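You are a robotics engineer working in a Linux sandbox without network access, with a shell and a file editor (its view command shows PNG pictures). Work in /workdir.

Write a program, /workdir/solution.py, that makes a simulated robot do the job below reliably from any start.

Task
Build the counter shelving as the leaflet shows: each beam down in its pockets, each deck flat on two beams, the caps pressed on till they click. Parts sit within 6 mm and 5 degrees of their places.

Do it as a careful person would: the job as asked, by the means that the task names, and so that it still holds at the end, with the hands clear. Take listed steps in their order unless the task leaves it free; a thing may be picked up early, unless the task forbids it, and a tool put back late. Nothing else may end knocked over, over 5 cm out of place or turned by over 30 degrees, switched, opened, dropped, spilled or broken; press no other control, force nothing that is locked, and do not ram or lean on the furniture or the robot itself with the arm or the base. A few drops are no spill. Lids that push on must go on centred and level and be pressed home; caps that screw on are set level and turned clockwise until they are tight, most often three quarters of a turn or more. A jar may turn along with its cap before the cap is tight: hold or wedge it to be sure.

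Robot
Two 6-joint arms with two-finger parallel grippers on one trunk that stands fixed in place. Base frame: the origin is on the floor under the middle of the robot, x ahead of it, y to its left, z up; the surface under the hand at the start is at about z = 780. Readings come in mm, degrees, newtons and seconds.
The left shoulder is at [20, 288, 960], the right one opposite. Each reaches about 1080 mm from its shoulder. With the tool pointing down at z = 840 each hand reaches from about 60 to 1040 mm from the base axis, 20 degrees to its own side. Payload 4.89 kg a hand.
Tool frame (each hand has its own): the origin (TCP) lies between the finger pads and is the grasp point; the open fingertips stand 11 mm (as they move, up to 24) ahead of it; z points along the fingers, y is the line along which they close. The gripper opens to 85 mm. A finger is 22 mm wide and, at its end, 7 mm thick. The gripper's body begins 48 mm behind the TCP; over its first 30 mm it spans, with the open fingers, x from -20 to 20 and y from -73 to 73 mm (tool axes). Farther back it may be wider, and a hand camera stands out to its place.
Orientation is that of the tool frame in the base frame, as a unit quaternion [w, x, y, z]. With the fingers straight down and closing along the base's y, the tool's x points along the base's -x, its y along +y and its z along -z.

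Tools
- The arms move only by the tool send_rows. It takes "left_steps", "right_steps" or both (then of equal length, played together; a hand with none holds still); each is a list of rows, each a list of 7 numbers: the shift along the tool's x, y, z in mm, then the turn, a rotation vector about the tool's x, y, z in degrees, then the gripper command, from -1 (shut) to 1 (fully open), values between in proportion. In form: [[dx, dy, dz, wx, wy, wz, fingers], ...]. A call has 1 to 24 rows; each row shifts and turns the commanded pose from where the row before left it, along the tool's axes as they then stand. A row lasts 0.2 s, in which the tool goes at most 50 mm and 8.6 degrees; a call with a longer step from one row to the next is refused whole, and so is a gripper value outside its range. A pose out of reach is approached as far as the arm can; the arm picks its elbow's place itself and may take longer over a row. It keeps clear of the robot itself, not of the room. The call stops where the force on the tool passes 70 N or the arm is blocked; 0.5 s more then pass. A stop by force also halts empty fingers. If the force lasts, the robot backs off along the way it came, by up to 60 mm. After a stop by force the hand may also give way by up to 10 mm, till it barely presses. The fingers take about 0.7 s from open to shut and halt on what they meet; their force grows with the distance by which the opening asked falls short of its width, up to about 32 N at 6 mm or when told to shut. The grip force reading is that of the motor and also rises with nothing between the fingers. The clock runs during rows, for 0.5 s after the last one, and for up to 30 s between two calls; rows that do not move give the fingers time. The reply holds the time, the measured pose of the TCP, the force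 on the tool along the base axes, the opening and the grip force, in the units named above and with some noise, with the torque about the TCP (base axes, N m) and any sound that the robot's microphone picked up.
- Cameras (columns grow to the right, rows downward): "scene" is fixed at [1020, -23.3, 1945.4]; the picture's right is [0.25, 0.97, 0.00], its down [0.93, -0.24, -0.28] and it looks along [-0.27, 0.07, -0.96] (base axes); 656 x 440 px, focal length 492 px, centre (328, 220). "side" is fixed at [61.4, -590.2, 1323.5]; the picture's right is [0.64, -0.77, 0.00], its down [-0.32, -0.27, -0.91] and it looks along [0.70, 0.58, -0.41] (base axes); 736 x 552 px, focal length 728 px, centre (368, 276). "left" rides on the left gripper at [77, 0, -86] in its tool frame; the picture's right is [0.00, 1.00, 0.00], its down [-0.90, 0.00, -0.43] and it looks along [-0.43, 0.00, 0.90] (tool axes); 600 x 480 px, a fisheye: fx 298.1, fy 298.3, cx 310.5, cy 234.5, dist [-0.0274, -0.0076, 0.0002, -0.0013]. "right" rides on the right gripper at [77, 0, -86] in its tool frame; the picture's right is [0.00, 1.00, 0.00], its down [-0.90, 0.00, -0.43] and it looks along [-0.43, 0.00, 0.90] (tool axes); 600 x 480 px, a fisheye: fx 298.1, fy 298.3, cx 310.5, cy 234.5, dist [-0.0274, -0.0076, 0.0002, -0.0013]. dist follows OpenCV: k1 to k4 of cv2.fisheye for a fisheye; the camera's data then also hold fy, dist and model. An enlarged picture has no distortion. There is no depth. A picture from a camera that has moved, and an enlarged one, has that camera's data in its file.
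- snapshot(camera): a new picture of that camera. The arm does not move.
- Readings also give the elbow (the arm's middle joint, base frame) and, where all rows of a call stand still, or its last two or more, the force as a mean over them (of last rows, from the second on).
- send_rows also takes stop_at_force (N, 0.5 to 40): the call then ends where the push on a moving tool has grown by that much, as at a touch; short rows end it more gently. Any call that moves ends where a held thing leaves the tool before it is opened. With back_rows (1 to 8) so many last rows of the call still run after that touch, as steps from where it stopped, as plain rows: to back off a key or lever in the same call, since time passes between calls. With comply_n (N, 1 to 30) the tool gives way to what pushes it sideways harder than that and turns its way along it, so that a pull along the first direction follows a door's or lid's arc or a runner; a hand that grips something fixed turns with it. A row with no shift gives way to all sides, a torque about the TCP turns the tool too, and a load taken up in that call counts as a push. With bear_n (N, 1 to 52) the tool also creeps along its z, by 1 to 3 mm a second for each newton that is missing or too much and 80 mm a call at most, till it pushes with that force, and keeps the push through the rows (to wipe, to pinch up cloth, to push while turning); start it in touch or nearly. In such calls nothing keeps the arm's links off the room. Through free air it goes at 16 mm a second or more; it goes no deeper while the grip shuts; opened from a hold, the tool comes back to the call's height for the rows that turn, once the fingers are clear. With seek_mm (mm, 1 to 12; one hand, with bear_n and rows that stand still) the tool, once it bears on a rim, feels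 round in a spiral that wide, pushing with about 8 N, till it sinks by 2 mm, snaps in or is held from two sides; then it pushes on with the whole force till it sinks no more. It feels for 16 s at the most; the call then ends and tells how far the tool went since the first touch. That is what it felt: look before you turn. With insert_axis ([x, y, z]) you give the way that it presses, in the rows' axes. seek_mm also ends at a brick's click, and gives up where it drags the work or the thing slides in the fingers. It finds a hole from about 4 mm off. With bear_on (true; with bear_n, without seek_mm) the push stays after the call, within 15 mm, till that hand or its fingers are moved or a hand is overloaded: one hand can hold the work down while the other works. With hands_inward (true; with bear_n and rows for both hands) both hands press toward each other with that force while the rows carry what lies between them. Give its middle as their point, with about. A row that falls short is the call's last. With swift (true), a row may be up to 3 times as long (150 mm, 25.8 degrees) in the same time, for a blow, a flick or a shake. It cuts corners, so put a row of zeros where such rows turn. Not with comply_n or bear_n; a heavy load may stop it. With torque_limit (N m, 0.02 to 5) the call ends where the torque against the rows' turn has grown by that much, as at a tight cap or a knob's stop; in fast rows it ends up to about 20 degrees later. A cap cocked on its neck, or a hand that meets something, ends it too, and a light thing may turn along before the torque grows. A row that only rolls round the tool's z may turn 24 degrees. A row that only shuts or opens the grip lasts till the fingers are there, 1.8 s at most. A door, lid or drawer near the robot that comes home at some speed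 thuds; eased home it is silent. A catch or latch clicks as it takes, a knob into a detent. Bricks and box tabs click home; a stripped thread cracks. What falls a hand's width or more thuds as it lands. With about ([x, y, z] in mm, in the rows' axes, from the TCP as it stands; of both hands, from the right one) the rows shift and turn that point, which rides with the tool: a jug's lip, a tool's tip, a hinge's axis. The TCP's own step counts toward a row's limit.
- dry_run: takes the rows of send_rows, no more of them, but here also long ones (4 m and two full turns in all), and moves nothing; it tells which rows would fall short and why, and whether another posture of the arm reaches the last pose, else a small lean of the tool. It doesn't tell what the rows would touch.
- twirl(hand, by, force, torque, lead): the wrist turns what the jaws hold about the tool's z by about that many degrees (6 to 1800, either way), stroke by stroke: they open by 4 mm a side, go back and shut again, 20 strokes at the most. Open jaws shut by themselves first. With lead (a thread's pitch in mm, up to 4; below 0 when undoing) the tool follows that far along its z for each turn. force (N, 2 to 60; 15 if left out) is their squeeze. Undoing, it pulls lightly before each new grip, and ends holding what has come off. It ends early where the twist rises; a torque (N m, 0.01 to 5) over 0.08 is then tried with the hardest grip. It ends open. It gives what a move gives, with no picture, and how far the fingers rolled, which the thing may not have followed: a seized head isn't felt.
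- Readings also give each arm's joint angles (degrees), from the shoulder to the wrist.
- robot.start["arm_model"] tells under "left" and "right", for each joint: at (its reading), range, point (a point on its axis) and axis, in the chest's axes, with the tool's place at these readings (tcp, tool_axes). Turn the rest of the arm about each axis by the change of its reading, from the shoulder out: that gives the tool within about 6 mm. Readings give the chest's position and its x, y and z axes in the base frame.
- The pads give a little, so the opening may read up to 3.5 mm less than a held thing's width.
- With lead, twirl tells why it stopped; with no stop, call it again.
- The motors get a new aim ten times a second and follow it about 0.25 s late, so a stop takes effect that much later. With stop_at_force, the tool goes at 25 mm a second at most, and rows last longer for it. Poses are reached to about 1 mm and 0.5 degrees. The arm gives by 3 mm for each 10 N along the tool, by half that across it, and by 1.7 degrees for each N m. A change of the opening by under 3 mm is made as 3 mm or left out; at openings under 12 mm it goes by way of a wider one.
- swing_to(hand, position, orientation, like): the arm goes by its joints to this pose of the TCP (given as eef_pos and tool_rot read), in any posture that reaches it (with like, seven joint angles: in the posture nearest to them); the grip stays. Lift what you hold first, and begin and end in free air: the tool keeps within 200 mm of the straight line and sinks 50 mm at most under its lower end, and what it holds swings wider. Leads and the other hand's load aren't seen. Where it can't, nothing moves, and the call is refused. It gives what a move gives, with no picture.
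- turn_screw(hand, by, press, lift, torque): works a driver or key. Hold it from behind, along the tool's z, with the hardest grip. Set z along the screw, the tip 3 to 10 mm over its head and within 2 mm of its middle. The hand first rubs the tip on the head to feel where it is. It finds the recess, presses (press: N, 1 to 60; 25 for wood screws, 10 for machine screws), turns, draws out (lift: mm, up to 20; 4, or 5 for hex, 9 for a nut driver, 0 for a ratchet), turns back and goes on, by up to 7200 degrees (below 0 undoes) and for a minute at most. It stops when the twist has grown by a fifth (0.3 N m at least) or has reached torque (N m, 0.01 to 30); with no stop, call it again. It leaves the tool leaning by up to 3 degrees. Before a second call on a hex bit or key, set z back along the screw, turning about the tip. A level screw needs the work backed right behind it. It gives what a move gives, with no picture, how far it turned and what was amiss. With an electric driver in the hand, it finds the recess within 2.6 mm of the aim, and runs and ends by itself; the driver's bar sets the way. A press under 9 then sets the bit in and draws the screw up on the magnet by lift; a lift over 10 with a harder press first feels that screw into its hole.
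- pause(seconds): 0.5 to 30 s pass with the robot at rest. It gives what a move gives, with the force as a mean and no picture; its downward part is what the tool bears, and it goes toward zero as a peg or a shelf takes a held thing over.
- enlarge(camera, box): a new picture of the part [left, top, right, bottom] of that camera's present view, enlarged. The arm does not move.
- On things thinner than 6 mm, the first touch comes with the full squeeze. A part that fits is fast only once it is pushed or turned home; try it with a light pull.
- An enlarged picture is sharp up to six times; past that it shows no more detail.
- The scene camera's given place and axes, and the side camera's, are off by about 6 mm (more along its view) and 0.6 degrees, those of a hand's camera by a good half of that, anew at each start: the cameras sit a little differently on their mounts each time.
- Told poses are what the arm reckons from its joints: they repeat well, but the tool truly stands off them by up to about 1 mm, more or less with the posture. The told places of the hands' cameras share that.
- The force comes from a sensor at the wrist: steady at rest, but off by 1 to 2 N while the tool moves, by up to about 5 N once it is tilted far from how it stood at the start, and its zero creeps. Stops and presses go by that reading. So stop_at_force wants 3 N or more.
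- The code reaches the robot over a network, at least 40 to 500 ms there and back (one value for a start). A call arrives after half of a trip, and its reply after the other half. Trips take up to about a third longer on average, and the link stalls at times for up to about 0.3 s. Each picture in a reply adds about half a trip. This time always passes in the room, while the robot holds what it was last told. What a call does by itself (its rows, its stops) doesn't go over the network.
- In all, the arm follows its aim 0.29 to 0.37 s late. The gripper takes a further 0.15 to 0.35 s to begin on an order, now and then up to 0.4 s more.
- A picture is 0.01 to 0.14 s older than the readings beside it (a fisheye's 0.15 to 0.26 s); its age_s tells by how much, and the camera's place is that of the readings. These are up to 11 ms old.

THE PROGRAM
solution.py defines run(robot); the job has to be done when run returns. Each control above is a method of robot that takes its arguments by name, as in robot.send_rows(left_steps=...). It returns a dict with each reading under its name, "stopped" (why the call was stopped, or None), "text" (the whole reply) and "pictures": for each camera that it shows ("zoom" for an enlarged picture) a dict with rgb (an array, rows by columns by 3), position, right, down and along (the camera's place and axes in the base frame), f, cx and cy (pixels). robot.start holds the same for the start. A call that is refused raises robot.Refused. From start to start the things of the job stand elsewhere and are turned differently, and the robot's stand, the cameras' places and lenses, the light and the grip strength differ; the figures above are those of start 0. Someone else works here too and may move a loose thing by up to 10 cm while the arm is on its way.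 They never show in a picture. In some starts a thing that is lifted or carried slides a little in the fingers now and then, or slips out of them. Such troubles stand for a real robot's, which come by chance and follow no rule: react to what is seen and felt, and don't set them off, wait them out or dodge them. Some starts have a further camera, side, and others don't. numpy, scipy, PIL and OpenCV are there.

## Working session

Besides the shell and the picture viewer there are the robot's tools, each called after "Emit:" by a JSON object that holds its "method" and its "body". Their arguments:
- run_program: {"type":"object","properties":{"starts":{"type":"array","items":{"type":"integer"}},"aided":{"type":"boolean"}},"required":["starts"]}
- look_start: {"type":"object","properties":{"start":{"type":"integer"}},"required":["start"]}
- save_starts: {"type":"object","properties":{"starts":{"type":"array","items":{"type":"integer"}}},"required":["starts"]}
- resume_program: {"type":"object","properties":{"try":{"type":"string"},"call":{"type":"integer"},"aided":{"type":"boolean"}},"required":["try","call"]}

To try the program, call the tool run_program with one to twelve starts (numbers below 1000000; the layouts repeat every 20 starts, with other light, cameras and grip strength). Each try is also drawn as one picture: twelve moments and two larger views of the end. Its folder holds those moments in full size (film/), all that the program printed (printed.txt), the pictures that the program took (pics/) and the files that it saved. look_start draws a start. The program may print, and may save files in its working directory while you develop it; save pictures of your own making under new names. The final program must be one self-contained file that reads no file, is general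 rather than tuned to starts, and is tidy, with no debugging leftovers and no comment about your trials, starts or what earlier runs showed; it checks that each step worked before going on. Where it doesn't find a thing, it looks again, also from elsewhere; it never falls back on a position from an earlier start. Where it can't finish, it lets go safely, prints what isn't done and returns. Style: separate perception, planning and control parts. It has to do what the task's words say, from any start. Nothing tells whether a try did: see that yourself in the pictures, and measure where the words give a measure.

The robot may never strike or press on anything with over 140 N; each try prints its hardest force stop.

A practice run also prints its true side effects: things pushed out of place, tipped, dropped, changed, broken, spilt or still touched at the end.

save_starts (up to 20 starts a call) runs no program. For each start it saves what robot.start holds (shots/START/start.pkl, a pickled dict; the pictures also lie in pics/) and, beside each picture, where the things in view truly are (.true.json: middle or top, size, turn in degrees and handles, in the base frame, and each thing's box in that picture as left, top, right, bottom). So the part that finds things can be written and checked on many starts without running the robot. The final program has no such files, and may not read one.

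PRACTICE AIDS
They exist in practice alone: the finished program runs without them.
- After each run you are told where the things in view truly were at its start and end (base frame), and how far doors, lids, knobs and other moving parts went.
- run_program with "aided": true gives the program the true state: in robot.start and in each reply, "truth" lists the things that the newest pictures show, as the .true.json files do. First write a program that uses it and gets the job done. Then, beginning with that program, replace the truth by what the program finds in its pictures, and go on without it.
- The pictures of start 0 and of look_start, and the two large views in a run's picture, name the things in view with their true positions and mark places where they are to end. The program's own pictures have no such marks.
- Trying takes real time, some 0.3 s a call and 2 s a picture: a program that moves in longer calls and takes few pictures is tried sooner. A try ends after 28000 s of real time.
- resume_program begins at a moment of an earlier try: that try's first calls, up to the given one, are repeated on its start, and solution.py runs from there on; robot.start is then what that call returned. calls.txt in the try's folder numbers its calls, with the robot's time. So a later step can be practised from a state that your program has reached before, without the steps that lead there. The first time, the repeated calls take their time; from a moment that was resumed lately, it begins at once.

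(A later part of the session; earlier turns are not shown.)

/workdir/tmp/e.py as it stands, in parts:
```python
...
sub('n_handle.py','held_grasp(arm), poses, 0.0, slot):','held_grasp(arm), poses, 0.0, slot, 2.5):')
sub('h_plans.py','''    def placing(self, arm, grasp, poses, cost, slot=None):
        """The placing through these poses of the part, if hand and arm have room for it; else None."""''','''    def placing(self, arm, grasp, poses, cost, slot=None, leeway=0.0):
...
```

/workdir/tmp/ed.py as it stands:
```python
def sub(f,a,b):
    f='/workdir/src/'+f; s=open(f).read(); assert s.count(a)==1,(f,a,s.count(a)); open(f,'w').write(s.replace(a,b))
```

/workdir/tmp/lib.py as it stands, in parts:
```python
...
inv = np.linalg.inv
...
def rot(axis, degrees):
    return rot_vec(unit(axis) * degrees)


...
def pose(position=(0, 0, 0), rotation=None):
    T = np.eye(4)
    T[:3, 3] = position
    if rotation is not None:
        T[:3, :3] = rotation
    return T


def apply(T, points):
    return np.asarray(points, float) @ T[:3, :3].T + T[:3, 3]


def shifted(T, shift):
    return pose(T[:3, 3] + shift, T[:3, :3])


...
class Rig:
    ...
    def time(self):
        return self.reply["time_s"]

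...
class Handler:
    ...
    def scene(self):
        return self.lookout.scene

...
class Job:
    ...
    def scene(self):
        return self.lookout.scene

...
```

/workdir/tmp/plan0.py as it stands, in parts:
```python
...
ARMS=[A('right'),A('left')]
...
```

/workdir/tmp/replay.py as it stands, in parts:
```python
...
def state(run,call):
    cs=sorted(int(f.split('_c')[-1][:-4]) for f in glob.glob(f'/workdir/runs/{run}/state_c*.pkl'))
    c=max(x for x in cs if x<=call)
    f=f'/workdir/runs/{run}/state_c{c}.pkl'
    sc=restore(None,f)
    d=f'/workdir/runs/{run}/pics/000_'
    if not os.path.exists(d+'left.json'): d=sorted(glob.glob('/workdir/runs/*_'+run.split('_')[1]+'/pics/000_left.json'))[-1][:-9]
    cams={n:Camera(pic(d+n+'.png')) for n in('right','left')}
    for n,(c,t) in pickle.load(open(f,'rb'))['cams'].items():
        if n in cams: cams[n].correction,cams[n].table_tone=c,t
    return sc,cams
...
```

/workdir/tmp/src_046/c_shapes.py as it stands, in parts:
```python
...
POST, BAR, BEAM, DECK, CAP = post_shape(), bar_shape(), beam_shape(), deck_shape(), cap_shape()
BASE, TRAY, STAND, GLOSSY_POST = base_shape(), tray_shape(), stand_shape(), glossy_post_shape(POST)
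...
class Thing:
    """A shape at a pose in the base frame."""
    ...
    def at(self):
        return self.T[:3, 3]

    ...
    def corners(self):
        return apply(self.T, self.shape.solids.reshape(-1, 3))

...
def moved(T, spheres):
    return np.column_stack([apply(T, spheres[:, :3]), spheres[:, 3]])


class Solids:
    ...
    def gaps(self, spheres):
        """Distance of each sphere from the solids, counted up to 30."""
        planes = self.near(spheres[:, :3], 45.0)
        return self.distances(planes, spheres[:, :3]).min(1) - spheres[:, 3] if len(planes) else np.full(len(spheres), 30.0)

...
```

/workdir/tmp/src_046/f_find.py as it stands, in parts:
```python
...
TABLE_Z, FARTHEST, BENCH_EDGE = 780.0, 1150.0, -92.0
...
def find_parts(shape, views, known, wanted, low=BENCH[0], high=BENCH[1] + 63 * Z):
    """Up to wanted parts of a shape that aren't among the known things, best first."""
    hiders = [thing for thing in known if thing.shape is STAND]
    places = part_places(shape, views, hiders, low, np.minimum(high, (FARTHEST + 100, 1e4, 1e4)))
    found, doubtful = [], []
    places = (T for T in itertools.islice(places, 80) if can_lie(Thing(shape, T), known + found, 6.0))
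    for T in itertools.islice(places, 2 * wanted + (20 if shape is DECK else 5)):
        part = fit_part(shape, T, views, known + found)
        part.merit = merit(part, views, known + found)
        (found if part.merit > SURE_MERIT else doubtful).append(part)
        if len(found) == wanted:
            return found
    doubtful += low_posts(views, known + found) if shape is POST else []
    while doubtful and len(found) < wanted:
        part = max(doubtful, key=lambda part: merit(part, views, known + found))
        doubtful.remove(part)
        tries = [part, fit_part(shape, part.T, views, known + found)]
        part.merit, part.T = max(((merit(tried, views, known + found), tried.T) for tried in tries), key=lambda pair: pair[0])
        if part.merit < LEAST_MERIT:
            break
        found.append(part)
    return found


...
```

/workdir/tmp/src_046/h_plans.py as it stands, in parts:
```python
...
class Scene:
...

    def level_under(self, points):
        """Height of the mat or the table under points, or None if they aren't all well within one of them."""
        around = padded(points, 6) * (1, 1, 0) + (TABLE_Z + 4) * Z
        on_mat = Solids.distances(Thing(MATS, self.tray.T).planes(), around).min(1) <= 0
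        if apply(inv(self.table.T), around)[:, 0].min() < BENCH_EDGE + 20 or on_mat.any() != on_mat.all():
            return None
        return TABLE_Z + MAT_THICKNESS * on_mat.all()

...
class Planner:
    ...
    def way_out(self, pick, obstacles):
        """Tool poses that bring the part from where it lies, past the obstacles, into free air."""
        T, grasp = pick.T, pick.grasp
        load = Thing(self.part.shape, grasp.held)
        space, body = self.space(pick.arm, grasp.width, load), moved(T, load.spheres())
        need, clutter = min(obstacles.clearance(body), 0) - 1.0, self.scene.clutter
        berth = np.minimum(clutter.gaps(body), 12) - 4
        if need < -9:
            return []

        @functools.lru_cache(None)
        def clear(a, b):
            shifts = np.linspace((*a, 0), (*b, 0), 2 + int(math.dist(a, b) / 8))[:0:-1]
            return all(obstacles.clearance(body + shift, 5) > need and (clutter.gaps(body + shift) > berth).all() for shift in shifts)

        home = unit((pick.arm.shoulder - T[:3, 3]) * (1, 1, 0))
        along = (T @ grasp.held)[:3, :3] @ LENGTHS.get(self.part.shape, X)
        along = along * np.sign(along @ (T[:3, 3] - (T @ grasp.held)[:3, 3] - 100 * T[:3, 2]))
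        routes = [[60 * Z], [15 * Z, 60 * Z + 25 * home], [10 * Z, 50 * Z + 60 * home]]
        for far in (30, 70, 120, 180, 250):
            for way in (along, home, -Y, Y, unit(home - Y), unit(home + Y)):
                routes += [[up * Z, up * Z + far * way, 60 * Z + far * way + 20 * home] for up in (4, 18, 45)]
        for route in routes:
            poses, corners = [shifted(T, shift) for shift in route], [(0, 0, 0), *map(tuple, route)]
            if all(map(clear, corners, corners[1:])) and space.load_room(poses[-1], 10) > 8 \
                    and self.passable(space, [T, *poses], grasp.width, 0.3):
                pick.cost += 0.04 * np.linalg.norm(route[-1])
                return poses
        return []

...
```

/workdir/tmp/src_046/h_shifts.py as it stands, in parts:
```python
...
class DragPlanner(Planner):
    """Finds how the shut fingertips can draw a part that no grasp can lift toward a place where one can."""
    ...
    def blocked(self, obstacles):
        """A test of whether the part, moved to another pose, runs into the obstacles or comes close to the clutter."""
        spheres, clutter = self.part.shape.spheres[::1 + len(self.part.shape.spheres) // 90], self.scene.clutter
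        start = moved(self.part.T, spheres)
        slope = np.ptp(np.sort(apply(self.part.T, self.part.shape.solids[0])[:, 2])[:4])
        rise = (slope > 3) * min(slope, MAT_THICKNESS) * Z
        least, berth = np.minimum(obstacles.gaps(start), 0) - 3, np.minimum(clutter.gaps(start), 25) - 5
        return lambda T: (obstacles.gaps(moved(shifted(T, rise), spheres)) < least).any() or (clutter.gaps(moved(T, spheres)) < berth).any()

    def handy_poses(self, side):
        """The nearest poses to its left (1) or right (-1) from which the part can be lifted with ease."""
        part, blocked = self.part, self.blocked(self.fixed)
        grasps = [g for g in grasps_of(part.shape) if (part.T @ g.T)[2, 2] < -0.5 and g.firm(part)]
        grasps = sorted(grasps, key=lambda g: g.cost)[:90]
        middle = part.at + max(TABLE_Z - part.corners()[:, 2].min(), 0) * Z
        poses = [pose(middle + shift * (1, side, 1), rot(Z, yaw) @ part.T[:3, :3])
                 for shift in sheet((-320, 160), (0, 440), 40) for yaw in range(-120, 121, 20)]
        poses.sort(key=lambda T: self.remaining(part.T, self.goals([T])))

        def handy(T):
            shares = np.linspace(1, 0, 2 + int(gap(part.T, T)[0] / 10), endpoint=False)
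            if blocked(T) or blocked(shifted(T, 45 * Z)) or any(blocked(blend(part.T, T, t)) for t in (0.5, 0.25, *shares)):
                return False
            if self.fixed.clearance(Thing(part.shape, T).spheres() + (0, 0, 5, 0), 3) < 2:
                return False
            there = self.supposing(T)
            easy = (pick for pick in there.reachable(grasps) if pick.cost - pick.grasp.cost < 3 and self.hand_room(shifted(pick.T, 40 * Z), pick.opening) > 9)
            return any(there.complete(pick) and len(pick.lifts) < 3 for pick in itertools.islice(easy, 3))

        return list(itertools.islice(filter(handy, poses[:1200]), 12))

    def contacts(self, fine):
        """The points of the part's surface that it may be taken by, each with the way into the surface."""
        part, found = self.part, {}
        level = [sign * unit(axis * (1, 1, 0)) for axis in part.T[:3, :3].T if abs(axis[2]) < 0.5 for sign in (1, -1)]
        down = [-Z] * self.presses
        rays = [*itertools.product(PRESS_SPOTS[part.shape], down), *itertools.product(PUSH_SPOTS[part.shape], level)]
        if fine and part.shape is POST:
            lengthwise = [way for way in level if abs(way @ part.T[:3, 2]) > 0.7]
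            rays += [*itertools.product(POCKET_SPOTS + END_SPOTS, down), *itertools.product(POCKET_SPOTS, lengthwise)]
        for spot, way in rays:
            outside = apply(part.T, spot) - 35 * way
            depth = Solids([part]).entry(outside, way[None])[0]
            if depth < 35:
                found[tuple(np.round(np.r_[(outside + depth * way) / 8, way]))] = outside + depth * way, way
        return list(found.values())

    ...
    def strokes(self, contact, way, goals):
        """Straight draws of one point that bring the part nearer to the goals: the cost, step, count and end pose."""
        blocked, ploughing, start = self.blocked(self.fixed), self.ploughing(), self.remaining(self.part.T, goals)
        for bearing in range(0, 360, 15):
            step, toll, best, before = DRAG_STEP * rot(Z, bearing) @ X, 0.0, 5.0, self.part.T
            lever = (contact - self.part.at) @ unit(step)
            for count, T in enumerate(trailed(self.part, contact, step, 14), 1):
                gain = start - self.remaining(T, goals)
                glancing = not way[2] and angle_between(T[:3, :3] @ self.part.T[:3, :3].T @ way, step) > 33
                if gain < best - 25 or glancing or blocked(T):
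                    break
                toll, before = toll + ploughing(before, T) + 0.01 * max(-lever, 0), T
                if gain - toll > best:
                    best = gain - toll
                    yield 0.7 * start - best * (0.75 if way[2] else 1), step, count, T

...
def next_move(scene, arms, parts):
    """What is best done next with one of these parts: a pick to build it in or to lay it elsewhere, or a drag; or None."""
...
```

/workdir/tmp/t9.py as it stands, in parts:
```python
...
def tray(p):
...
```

```bash
cd /workdir; for r in 196 199; do echo == $r; grep -E "MOVE|LOST|TROUBLE|heard|STAGE|found beam|inspect beam|gone|SEATED" runs/046_start$r/log.txt | awk '{c=substr($1,2)+0} c<=715' | grep -v "SEATED.*post" | cut -c1-200 | tail -48; done
```

```text
== 196
c110 p44 t300 MOVE Drag post [1047.1 -171.1 789.4 46.9 -94.4 -94.8] right 91.0 [1101.4 -373.9 789.4 46.9 -94.4 -94.8] True [1036.8 -177.3 821.1]
c129 p47 t350 MOVE Drag post [1057.1 -201.0 789.2 46.5 -94.9 -95.5] right 91.0 [1103.7 -374.9 789.2 46.5 -94.9 -95.5] True [1046.6 -206.9 820.8]
c146 p50 t405 MOVE Drag post [1059.4 -201.7 789.1 46.0 -95.1 -95.7] right 91.0 [1105.9 -375.6 789.1 46.0 -95.1 -95.7] True [1053.2 -212.1 820.8]
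c163 p53 t461 MOVE Drag post [1060.8 -203.2 789.0 45.6 -96.1 -97.0] right 91.0 [1107.4 -377.0 789.0 45.6 -96.1 -97.0] True [1049.9 -208.3 820.7]
c189 p56 t538 MOVE Pick post [1106.2 -373.9 786.8 -86.4 -29.2 29.7] right 83.7 [-4.23 -20.5 62.8 -99.7 88.7 29.5]
c258 p85 t744 MOVE Pick post [867.2 -590.3 794.4 -43.0 101.4 -103.0] right 77.8 [-1.64 -21.4 -16.1 -66.1 -46.7 -66.1]
c270 p87 t786 STAGE [830.0 -560.3 787.0 -29.6 -110.4 110.4]
c281 p90 t810 MOVE Pick post [829.5 -560.4 786.9 -30.5 -110.7 111.2] right 7.80 [-0.00 -21.6 2.21 -90.7 90.7 52.4]
c311 p101 t903 inspect beam [731.3 -280.7 800.4] [0.82 0.81 0.71] [[1.61 0.25] [1.61 0.23] [3.42 10.4]]
c311 p101 t903 MOVE Pick beam [731.2 -280.3 798.9 0.15 -0.23 90.0] right 16.2 [6.90 0.00 25.3 179.0 0.00 18.8]
c349 p116 t980 SEATED rear beam of level 1 0.81 171.8 [-0.05 -0.01 -0.72 -0.02 -0.16 0.03]
c355 p118 t1006 inspect beam [698.8 -280.4 799.0] [0.77 0.75 0.74] [[0.70 1.73] [0.68 1.65] [0.68 1.66]]
c355 p118 t1006 MOVE Pick beam [699.4 -280.7 799.1 -1.69 -2.52 90.3] right 16.6 [6.90 0.00 25.3 179.0 0.00 18.8]
c393 p133 t1082 SEATED front beam of level 1 0.81 143.0 [-0.28 -0.15 -0.60 0.03 0.16 -0.30]
c399 p135 t1107 MOVE Pick deck [814.8 375.7 794.4 0.12 -0.05 89.9] left 4.95 [0.00 0.00 32.5 127.3 127.3 0.00]
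c424 p144 t1161 SEATED deck of level 1 0.86 120.6 [-0.40 -0.48 0.60 0.01 -0.06 -0.03]
c430 p146 t1185 inspect beam [764.7 -280.8 798.9] [0.83 0.67 0.65] [[0.75 0.53] [2.24 11.0] [2.24 11.0]]
c430 p146 t1185 MOVE Pick beam [764.8 -280.5 799.5 -0.72 -0.74 90.0] right 12.2 [5.10 0.00 25.3 -0.00 -168.0 -0.00]
c440 p147 t1209 LOST [764.5 -275.3 849.0]
c446 p150 t1223 found beam [[[764.7 -280.1 797.6] 0.68]]
c446 p150 t1223 TROUBLE a part has slipped out of the right hand
c456 p155 t1253 inspect beam [665.6 -280.4 800.0] [0.85 0.84 0.82] [[0.99 2.61] [0.98 2.55] [0.98 2.53]]
c456 p155 t1253 MOVE Pick beam [666.5 -280.6 799.5 -0.74 -0.87 90.0] right 12.2 [5.10 0.00 25.3 -0.00 -168.0 -0.00]
c466 p156 t1279    reply [heard: thud] [heard]
c467 p156 t1282 LOST [666.8 -275.5 860.4]
c473 p159 t1295 gone cap [631.0 -229.7 789.3] 0.04
c473 p159 t1295 found beam [[[640.8 -280.5 783.2] 0.85]]
c473 p159 t1295 TROUBLE a part has slipped out of the right hand
c483 p164 t1324 inspect beam [829.9 -280.3 799.1] [0.79 0.78 0.76] [[1.17 2.65] [1.16 2.66] [1.18 2.66]]
c483 p164 t1324 MOVE Pick beam [829.8 -281.4 799.4 3.83 3.26 90.0] right 12.9 [5.10 0.00 25.3 -0.00 -168.0 -0.00]
c525 p181 t1403 SEATED rear beam of level 2 0.78 142.3 [0.36 -0.47 0.24 0.01 0.23 -0.17]
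c530 p183 t1420 inspect beam [764.8 -280.9 799.6] [0.82 0.81 0.79] [[0.56 0.71] [0.57 0.70] [0.56 0.74]]
c530 p183 t1420 MOVE Pick beam [764.6 -280.8 799.2 0.25 -0.70 89.8] right 12.8 [-5.10 0.00 25.3 179.0 0.00 18.8]
c567 p198 t1487 SEATED front beam of level 2 0.80 147.0 [-0.20 -0.16 -0.56 -0.03 -0.14 -0.18]
c572 p200 t1505 MOVE Pick deck [687.9 394.7 794.6 -0.27 -0.35 77.1] left 4.95 [0.00 0.00 32.5 127.3 127.3 0.00]
c597 p209 t1559 SEATED deck of level 2 0.87 118.0 [0.03 -0.07 0.65 0.05 -0.00 -0.14]
c603 p211 t1578 inspect beam [797.8 -280.8 798.9] [0.83 0.82 0.80] [[0.94 0.52] [0.94 0.53] [0.94 0.52]]
c603 p211 t1578 MOVE Pick beam [797.6 -280.5 799.7 -0.86 -1.02 90.0] right 11.6 [9.98 0.00 25.9 -0.00 -156.0 -0.00]
c643 p228 t1650 SEATED rear beam of level 3 0.81 174.4 [0.02 -0.30 -0.01 -0.02 -0.08 -0.14]
c648 p230 t1675 inspect beam [642.8 -279.9 786.2] [0.77 -0.01 0.76] [[1.06 5.55] [1.25 13.2] [3.27 28.6]]
c648 p230 t1675 MOVE Drag beam [641.8 -280.3 786.2 -73.1 -74.4 67.8] right 90.2 [596.8 -280.3 786.2 -73.1 -74.4 67.8] True [635.7 -269.9 814.9]
c665 p233 t1721 inspect beam [596.8 -280.3 786.2] [-0.10 -0.12 -0.13 0.76] [[1.86 2.31] [7.24 177.9] [37.3 8.09] [41.5 23.8]]
c665 p233 t1721 MOVE Drag beam [638.3 -280.8 789.2 -89.9 -90.5 52.2] right 90.2 [587.7 -279.5 789.2 -78.7 -104.5 60.4] True [631.6 -235.7 818.8]
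c682 p236 t1765 inspect beam [613.0 -280.1 789.2] [0.05 0.03 -0.03 0.74] [[1.79 1.21] [6.23 174.3] [3.96 137.9] [23.9 8.44]]
c682 p236 t1765 MOVE Drag beam [636.9 -280.5 788.6 -88.0 -88.3 54.2] right 90.2 [586.3 -279.2 788.6 -77.1 -102.1 62.8] True [637.0 -233.5 818.0]
c700 p239 t1820 inspect beam [611.6 -279.9 788.6] [-0.06 -0.07 -0.05 0.67] [[4.03 176.6] [8.66 177.2] [28.7 130.5] [21.9 24.0]]
c700 p239 t1820 MOVE Drag beam [633.0 -280.3 783.8 -71.6 -72.2 67.6] right 90.2 [600.0 -257.3 783.8 -66.5 -79.6 74.5] True [622.0 -240.0 812.6]
c710 p240 t1850    reply [heard: thud, thud] [heard]
== 199
c121 p48 t321 MOVE Pick post [766.1 -249.0 815.8 0.82 126.9 126.7] right 19.8 [0.00 21.6 2.21 90.7 90.7 -52.4]
c152 p59 t403 MOVE Drag post [976.8 21.5 785.0 5.26 -125.4 -122.9] right 0.00 [987.0 -187.5 785.0 -0.19 -127.9 -125.4] True [999.0 -104.5 815.0]
c170 p62 t477 MOVE Drag post [980.0 0.69 786.1 3.82 -125.3 -125.1] right 0.00 [988.0 -208.7 786.1 -0.42 -127.3 -127.1] True [998.5 -125.9 814.0]
c191 p65 t554 MOVE Drag post [984.3 -54.3 786.9 -90.5 -1.24 0.48] right 90.7 [1021.8 -258.7 786.9 -90.2 -8.12 7.29] True [983.8 -178.0 819.6]
c197 p66 t576 TROUBLE a post has moved
c204 p69 t592 found beam []
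c208 p71 t608 MOVE Drag post [983.9 -52.7 786.6 -90.5 -1.65 0.95] right 90.7 [1022.0 -257.2 786.6 -90.2 -8.25 7.49] True [978.3 -172.9 819.2]
c238 p74 t684 MOVE Drag post [1039.9 -218.9 787.4 -0.09 126.7 -127.0] right 90.1 [1003.1 -221.7 787.4 -19.9 -117.0 117.3] False [1069.9 -323.5 809.3]
c250 p77 t722 MOVE Pick post [999.0 -246.5 786.8 18.8 117.4 117.5] right 52.8 [0.00 21.6 -22.2 46.7 46.7 -80.9]
c258 p79 t740 STAGE [740.0 -470.9 787.0 69.3 69.3 69.3]
c268 p82 t764 MOVE Pick post [740.9 -471.3 787.4 69.4 69.3 69.9] right 7.80 [0.00 21.6 2.21 90.7 90.7 -52.4]
c302 p95 t853 inspect beam [716.4 -279.6 798.9] [0.81 0.81 0.79] [[1.88 5.14] [1.88 5.40] [1.87 5.39]]
c302 p95 t853 MOVE Pick beam [715.3 -278.3 799.8 -0.33 -0.64 90.0] right 15.6 [6.90 0.00 25.3 179.0 0.00 18.8]
c344 p112 t934 SEATED rear beam of level 1 0.81 168.3 [-0.23 0.20 -0.29 -0.02 0.12 -0.04]
c350 p114 t958 inspect beam [649.3 -279.8 800.0] [0.84 0.82 0.81] [[0.98 2.38] [0.98 2.37] [0.98 2.39]]
c350 p114 t958 MOVE Pick beam [649.5 -279.2 799.3 -0.53 -0.86 90.2] right 16.1 [6.90 0.00 25.3 179.0 0.00 18.8]
c389 p129 t1035 SEATED front beam of level 1 0.82 169.4 [0.03 0.11 -0.45 0.01 0.15 0.05]
c395 p131 t1056 MOVE Pick deck [759.2 377.0 794.8 0.00 0.03 90.4] left 4.95 [0.00 0.00 32.5 127.3 127.3 0.00]
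c423 p142 t1113 SEATED deck of level 1 0.81 117.2 [-0.95 -0.54 0.72 0.16 -0.18 0.21]
c429 p144 t1134 inspect beam [682.2 -278.9 799.2] [0.80 0.78 0.76] [[1.19 1.75] [1.20 1.76] [1.19 1.75]]
c429 p144 t1134 MOVE Pick beam [682.6 -278.6 800.3 -0.96 -0.89 90.0] right 11.7 [-5.10 0.00 25.3 179.0 0.00 18.8]
c467 p159 t1206 SEATED rear beam of level 2 0.73 130.8 [0.04 -0.30 -0.05 -0.01 -0.45 0.04]
c472 p161 t1222 inspect beam [616.7 -279.0 799.2] [0.80 0.79 0.77] [[1.13 1.64] [1.77 1.69] [1.76 1.70]]
c472 p161 t1222 MOVE Pick beam [617.3 -278.0 799.2 -3.03 -2.93 90.1] right 15.6 [-5.10 0.00 25.3 179.0 0.00 18.8]
c482 p162 t1246 LOST [616.0 -283.1 862.2]
c488 p165 t1260 found beam [[[582.2 -280.4 783.2] 0.75]]
c488 p165 t1260 TROUBLE a part has slipped out of the right hand
c494 p168 t1274 found beam []
c498 p170 t1284 inspect beam [747.6 -280.1 801.0] [0.79 0.66 0.64] [[1.67 0.52] [2.24 11.0] [2.22 11.0]]
c498 p170 t1284 MOVE Drag beam [748.5 -279.7 799.6 -0.43 -0.67 90.1] right 89.8 [748.3 -114.7 799.6 -0.43 -0.67 90.2] False [735.9 -391.9 818.4]
c512 p173 t1343 inspect beam [748.4 -218.6 799.6] [0.68 0.75 0.73 0.67] [[1.00 1.97] [6.29 1.90] [6.41 1.88] [12.2 2.08]]
c516 p175 t1352 inspect beam [775.4 -280.3 805.9] [0.37 0.26 0.81] [[2.29 176.9] [1.44 161.7] [9.78 81.6]]
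c516 p175 t1352 MOVE Pick beam [746.9 -223.8 798.8 2.84 1.93 90.2] right 8.51 [24.0 0.00 17.5 0.00 180.0 0.00]
c556 p192 t1422 SEATED front beam of level 2 0.75 124.2 [0.05 -0.21 0.30 0.02 -0.21 0.02]
c561 p194 t1438 MOVE Pick deck [658.0 407.4 794.7 -0.28 -0.16 91.7] left 4.95 [0.00 0.00 32.5 127.3 127.3 0.00]
c587 p205 t1486 SEATED deck of level 2 0.83 116.8 [-0.47 0.40 0.80 -0.03 -0.19 0.12]
c593 p207 t1504 inspect beam [781.3 -278.9 798.3] [0.69 0.68 0.67] [[1.37 0.21] [1.55 1.27] [1.53 1.20]]
c593 p207 t1504 MOVE Pick beam [780.9 -279.0 799.6 -0.57 -0.66 89.9] right 12.4 [9.98 0.00 25.9 -0.00 -156.0 -0.00]
c633 p224 t1574 SEATED rear beam of level 3 0.76 135.2 [-0.27 0.09 0.41 0.01 0.10 -0.04]
c638 p226 t1600 inspect beam [582.1 -280.4 783.1] [0.73 0.72 0.71] [[1.48 6.78] [1.47 6.80] [1.47 6.78]]
c638 p226 t1600 MOVE Drag beam [581.9 -280.2 784.6 68.7 67.3 69.8] right 90.2 [536.9 -280.2 784.6 68.7 67.3 69.8] True [575.5 -270.0 813.2]
c649 p227 t1638    reply [heard: thud] [heard]
c656 p229 t1651 inspect beam [536.9 -280.2 784.6] [-0.10 -0.12 -0.13 -0.03] [[1.18 2.44] [3.21 1.34] [14.4 85.7] [48.1 156.9]]
c662 p232 t1664 found beam []
c668 p235 t1677 found beam []
c700 p250 t1743 found beam []
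c700 p250 t1743 found beam []
c709 p253 t1778 found beam []
```

```bash
cd /workdir; for f in runs/0[2-4]*/log.txt; do n=$(grep -c "LOST" $f); if [ $n -gt 0 ]; then echo "== $f: $(cat $(dirname $f)/printed.txt | tail -1 | cut -c1-80)"; grep -A4 "LOST" $f | grep -E "LOST|found" | cut -c1-150; fi; done; ls -d runs/0[2-4]*_start* | wc -l
```

```text
== runs/028_start111/log.txt: The shelving is built.
c549 p224 t1112 LOST [650.4 373.5 886.1]
c555 p227 t1124 found deck [[[650.0 372.7 795.4] 0.87]]
== runs/028_start118/log.txt: The shelving is built.
c163 p59 t355 LOST [778.6 -172.0 854.8]
c169 p62 t365 found beam [[[779.4 -178.5 799.1] 0.84]]
c244 p87 t599 LOST [736.9 -106.6 1032.0]
c250 p90 t607 found beam [[[765.1 -124.5 799.2] 0.77]]
== runs/041_start132/log.txt: The shelving is built.
c326 p122 t682 LOST [744.3 -311.0 962.6]
c332 p125 t694 found beam [[[734.5 -367.5 798.9] 0.88]]
c332 p125 t694 found cap [[[699.3 -230.8 797.8] 0.79] [[633.2 -233.7 796.7] 0.80]]
== runs/041_start135/log.txt: Not done: front right cap
c772 p298 t1702 LOST [636.3 127.6 1087.4]
c778 p301 t1715 found cap [[[690.8 176.0 802.2] 0.80]]
== runs/042_start155/log.txt: The shelving is built.
c390 p142 t859 LOST [613.8 -386.6 853.0]
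c396 p145 t873 found beam [[[614.2 -381.7 799.2] 0.62]]
== runs/046_start180/log.txt: The shelving is built.
c505 p176 t1048 LOST [766.3 424.8 868.5]
c511 p179 t1061 found deck [[[766.7 425.1 794.8] 0.93]]
c736 p270 t1457 LOST [714.3 -61.0 1077.9]
c742 p273 t1466 found cap [[[734.5 -104.2 800.1] 0.70]]
== runs/046_start196/log.txt: Not done: front beam of level 3, deck of level 3, rear left cap, rear right cap,
c440 p147 t1209 LOST [764.5 -275.3 849.0]
c446 p150 t1223 found beam [[[764.7 -280.1 797.6] 0.68]]
c467 p156 t1282 LOST [666.8 -275.5 860.4]
c473 p159 t1295 found beam [[[640.8 -280.5 783.2] 0.85]]
c473 p159 t1295 found cap []
== runs/046_start199/log.txt: Not done: front beam of level 3, deck of level 3, rear left cap, rear right cap,
c482 p162 t1246 LOST [616.0 -283.1 862.2]
c488 p165 t1260 found beam [[[582.2 -280.4 783.2] 0.75]]
70
```

```bash
cd /workdir; cat tmp/plan0.py | head -60; cat tmp/dev.py; cat tmp/e43.py; grep -n "MATS\|FITTINGS\|^TRAY\|^BEAM\b\|^BEAM \|^CAP \|^DECK " src/c_shapes.py; sed -n '/^MAT_THICK/,/^STAND/p' src/c_shapes.py | head -50
```

```text
from data import *
from t13 import SH
START=pickle.load(open('/workdir/shots/0/start.pkl','rb'))
class A:
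    def __init__(s,side):
        s.side=side; s.kinematics=Kinematics(side,START); s.shoulder=s.kinematics.base*s.kinematics.flip
    def parked(s):
        T=pose((400,-450*s.kinematics.flip[1],1150),np.diag([-1.,1,-1])); q=next(q for q in s.kinematics.inverse(T) if q[4]>14)
        limbs,wrist=link_spheres(s.kinematics.chain(q)[1])
        return np.vstack([limbs+LIMB_BERTH,wrist,moved(T,hand_spheres(85))[::4]])
ARMS=[A('right'),A('left')]
ARMS[0].parked_other,ARMS[1].parked_other=ARMS[1].parked(),ARMS[0].parked()
def scene_of(k):
    f=f'cal/c{k}.pkl'
    W=[Thing(SH[a],T,s) for a,T,s in pickle.load(open(f'cal/w{k}.pkl','rb'))]
    W=[t for t in W if t.at[0]>560]
    if not os.path.exists(f):
        views,truth,cams=load(k); learn_table_tone(views); pickle.dump((Clutter(views,W,W[1]),truth),open(f,'wb'))
    sc=Scene(W[1],W[0],W[2]); sc.loose=W[3:]; sc.clutter,truth=pickle.load(open(f,'rb'))
    for x in truth:
        if 'ving post' in x['name'] and min(np.linalg.norm(t.at-x['centre']) for t in sc.loose)>20:
            sc.loose.append(Thing(POST,pose(x['centre'],rot(Z,x['yaw']+90)@LYING_POST)))
    sc.clutter.taken=sc.clutter.distance<0; sc.clutter.leave_out(sc.things())
    return sc
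def say(t):
    R=t.T[:3,:3]; return f'{t.at.round().astype(int)} az{math.degrees(math.atan2(R[1,2],R[0,2])):.0f} el{math.degrees(math.asin(R[2,2])):.0f} roll{math.degrees(math.asin(min(1,abs(R[2,0])))):.0f}'
def job(k):
    sc=scene_of(k); msg=f'== {k} stand pitch {turn_of(sc.stand.T[:3,:3])[1]:.0f} y{sc.stand.at[1]:.0f}\n'; slots=leaflet()[0]
    while slots:
        opts=[]; t0=time.time()
        for p in [t for t in sc.loose if t.shape is POST]:
            pl=Planner(sc,p); d=pl.direct(pl.picks(ARMS,grasps_of(POST)),slots)
            if d: opts.append(d)
        if not opts: break
        pick,pc=min(opts,key=lambda d:d[0].cost+d[1].cost); g=pick.grasp
        msg+=f'  {say(pick.part)} {pick.arm.side} w{g.width} z{g.spot[2]:.0f} tilt{math.degrees(math.asin(-g.T[2,2])):.0f} -> {pc.slot} cost {pick.cost:.0f}+{pc.cost:.0f} lifts{len(pick.lifts)} {time.time()-t0:.0f}s\n'
        sc.loose.remove(pick.part); slots.remove(pc.slot); sc.built[pc.slot]=Thing(POST,pc.poses[-1])
    for p in [t for t in sc.loose if t.shape is POST]:
        t0=time.time(); pl=Planner(sc,p); a=pl.picks(ARMS,grasps_of(POST)); b=pl.picks(ARMS,skew_grasps_of(POST))
        msg+=f'  LEFT {say(p)} picks {len(a)} ok {sum(pl.complete(x) for x in a[:8])} skew {len(b)} ok {sum(pl.complete(x) for x in b[:8])} {time.time()-t0:.0f}s\n'
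    return msg
if __name__=='__main__':
    from multiprocessing import Pool
    cv2.setNumThreads(1); t0=time.time(); print([len(grasps_of(s)) for s in(POST,BEAM,DECK,CAP)],len(skew_grasps_of(POST)),time.time()-t0)
    for m in Pool(2).imap(job,[int(a) for a in sys.argv[1:]] or [k for k in KS if k!=14]): print(m,end='',flush=True)


import pickle, os, time
LOG = []
def _fmt(v):
    if isinstance(v, np.ndarray) and v.ndim == 0: v = float(v)
    if isinstance(v, np.ndarray) and v.shape == (4, 4): return _fmt(np.r_[v[:3, 3], turn_of(v[:3, :3])])
    if isinstance(v, (np.ndarray, list, tuple)): return '[' + ' '.join(_fmt(x) for x in v) + ']'
    if isinstance(v, (float, np.floating)): return f'{v:.2f}' if abs(v) < 10 else f'{v:.1f}'
    return str(v)
RIG = []
def log(*a):
    with open('log.txt', 'a') as f:
        f.write((f'c{RIG[0].ncall} p{RIG[0].npic} t{RIG[0].reply["time_s"]:.0f} ' if RIG else '') + ' '.join(_fmt(x) for x in a) + '\n')
_init, _call, _pic = Rig.__init__, Rig.call, Rig.picture
def _i(s, robot):
    s.ncall = s.npic = 0
    _init(s, robot); RIG[:] = [s]
def _c(s, control, **k):
    s.ncall += 1; r = _call(s, control, **k)
    extra = [l[:130] for l in r['text'].split('\n') if not l.startswith(('time_s', 'left', 'right', 'chest')) and 'as much as was asked' not in l]
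    if extra: log('   reply', extra, [k for k in r if not k.startswith(('time_s', 'left', 'right', 'chest', 'stopped', 'text', 'pictures'))])
    return r
def _p(s, name, crop):
    s.ncall += 1; s.npic += 1; v = _pic(s, name, crop)
    pickle.dump((name, v.opening, [b.T for b in v.blockers], [a.width for a in s.arms.values()], JOB and JOB[0].scene and brief(JOB[0])), open(f'v{s.npic:03d}.pkl', 'wb'))
    return v
JOB = []
def brief(job):
    sc = job.scene
    return {'things': [t and (t.shape.kind, t.T) for t in [sc.tray, sc.stand, sc.base] + sc.loose], 'built': [((s.shape.kind, s.i, s.j, s.level), t.T) for s, t in sc.built.items()],
            'held': [(a.load.shape.kind, a.held().T) for a in job.arms if a.load]}
_jinit = Job.__init__
def _j(s, rig): _jinit(s, rig); JOB[:] = [s]
Job.__init__ = _j
Rig.__init__, Rig.call, Rig.picture = _i, _c, _p
SHAPES = {s.kind: s for s in (POST, BEAM, DECK, CAP, BASE, TRAY, STAND)}
def dump(rig, scene, name='state.pkl', clutter=False):
    pickle.dump({'cams': {n: (c.correction, c.table_tone) for n, c in rig.cameras.items()},
                 'things': [t and (t.shape.kind, t.T) for t in [scene.tray, scene.stand, scene.base] + scene.loose],
                 'built': [((s.shape.kind, s.i, s.j, s.level), t.T) for s, t in scene.built.items()],
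                 'clutter': scene.clutter.distance.astype(np.float16) if clutter else None}, open(name, 'wb'))
def restore(rig, name, first=None):
    d = pickle.load(open(name, 'rb'))
    for n, (c, t) in d['cams'].items():
        if rig and n in rig.cameras: rig.cameras[n].correction, rig.cameras[n].table_tone = c, t
    th = [t and Thing(SHAPES[t[0]], t[1]) for t in d['things']]
    sc = Scene(*th[:3]); sc.loose = th[3:]
    for t in sc.loose:
        if t.shape is BEAM and t.T[2, 2] < -0.7: pass
    sc.clutter = Clutter.__new__(Clutter)
    sc.clutter.distance = (pickle.load(open(first, 'rb')) if first else d)['clutter'].astype(np.float32); sc.clutter.taken = sc.clutter.distance < 0; sc.clutter.leave_out(sc.things())
    sc.built = {Slot(SHAPES[k], i, j, l): Thing(SHAPES[k], T) for (k, i, j, l), T in d['built']}
    for t in sc.things(): t.T = pose(t.at, Rotation.from_matrix(t.T[:3, :3]).as_matrix())
    return sc
def resumed(robot, name):
    import json
    first = pickle.load(open('/workdir/shots/0/start.pkl', 'rb')); d = '/workdir/runs/' + name + '/pics/000_'; d = d if os.path.exists(d + 'left.json') else sorted(__import__('glob').glob('/workdir/runs/*_' + name.split('_')[1] + '/pics/000_left.json'))[-1][:-9]
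    st = dict(robot.pause(seconds=0.5)); st['arm_model'] = robot.start.get('arm_model', first['arm_model'])
    st['pictures'] = {n: dict(json.load(open(d + n + '.json')), rgb=cv2.imread(d + n + '.png')) for n in ('left', 'right', 'scene')}
    robot.start = st
    return Rig(robot)
def checkpoint(job):
    if not job.scene or any(a.load for a in job.arms): return
    n = len(job.scene.built); dump(job.rig, job.scene, f'state_c{job.rig.ncall}.pkl', True); log('CHECKPOINT built', n, 'real', round(time.time() - T0), 'cpu', round(time.process_time()), 'MB', __import__('resource').getrusage(0).ru_maxrss // 1024)
T0 = time.time()
def resume_job(robot, name, call):
    job = Job(resumed(robot, name)); job.lookout.scene = restore(job.rig, f'/workdir/runs/{name}/state_c{call}.pkl'); job.rig.ncall = call + 1; return job
def run(robot):
    job = resume_job(robot, '042_start159', 146)
    for _ in range(12):
        try: job.move()
        except Trouble as t: log('TROUBLE', t); job.inspected = []
        checkpoint(job)
        if sum(s.shape is POST for s in job.scene.built) == 4: break
    job.wind_up()
220:MATS, FITTINGS = Shape("mats", TRAY.solids[:3]), Shape("fittings", TRAY.solids[3:])
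```

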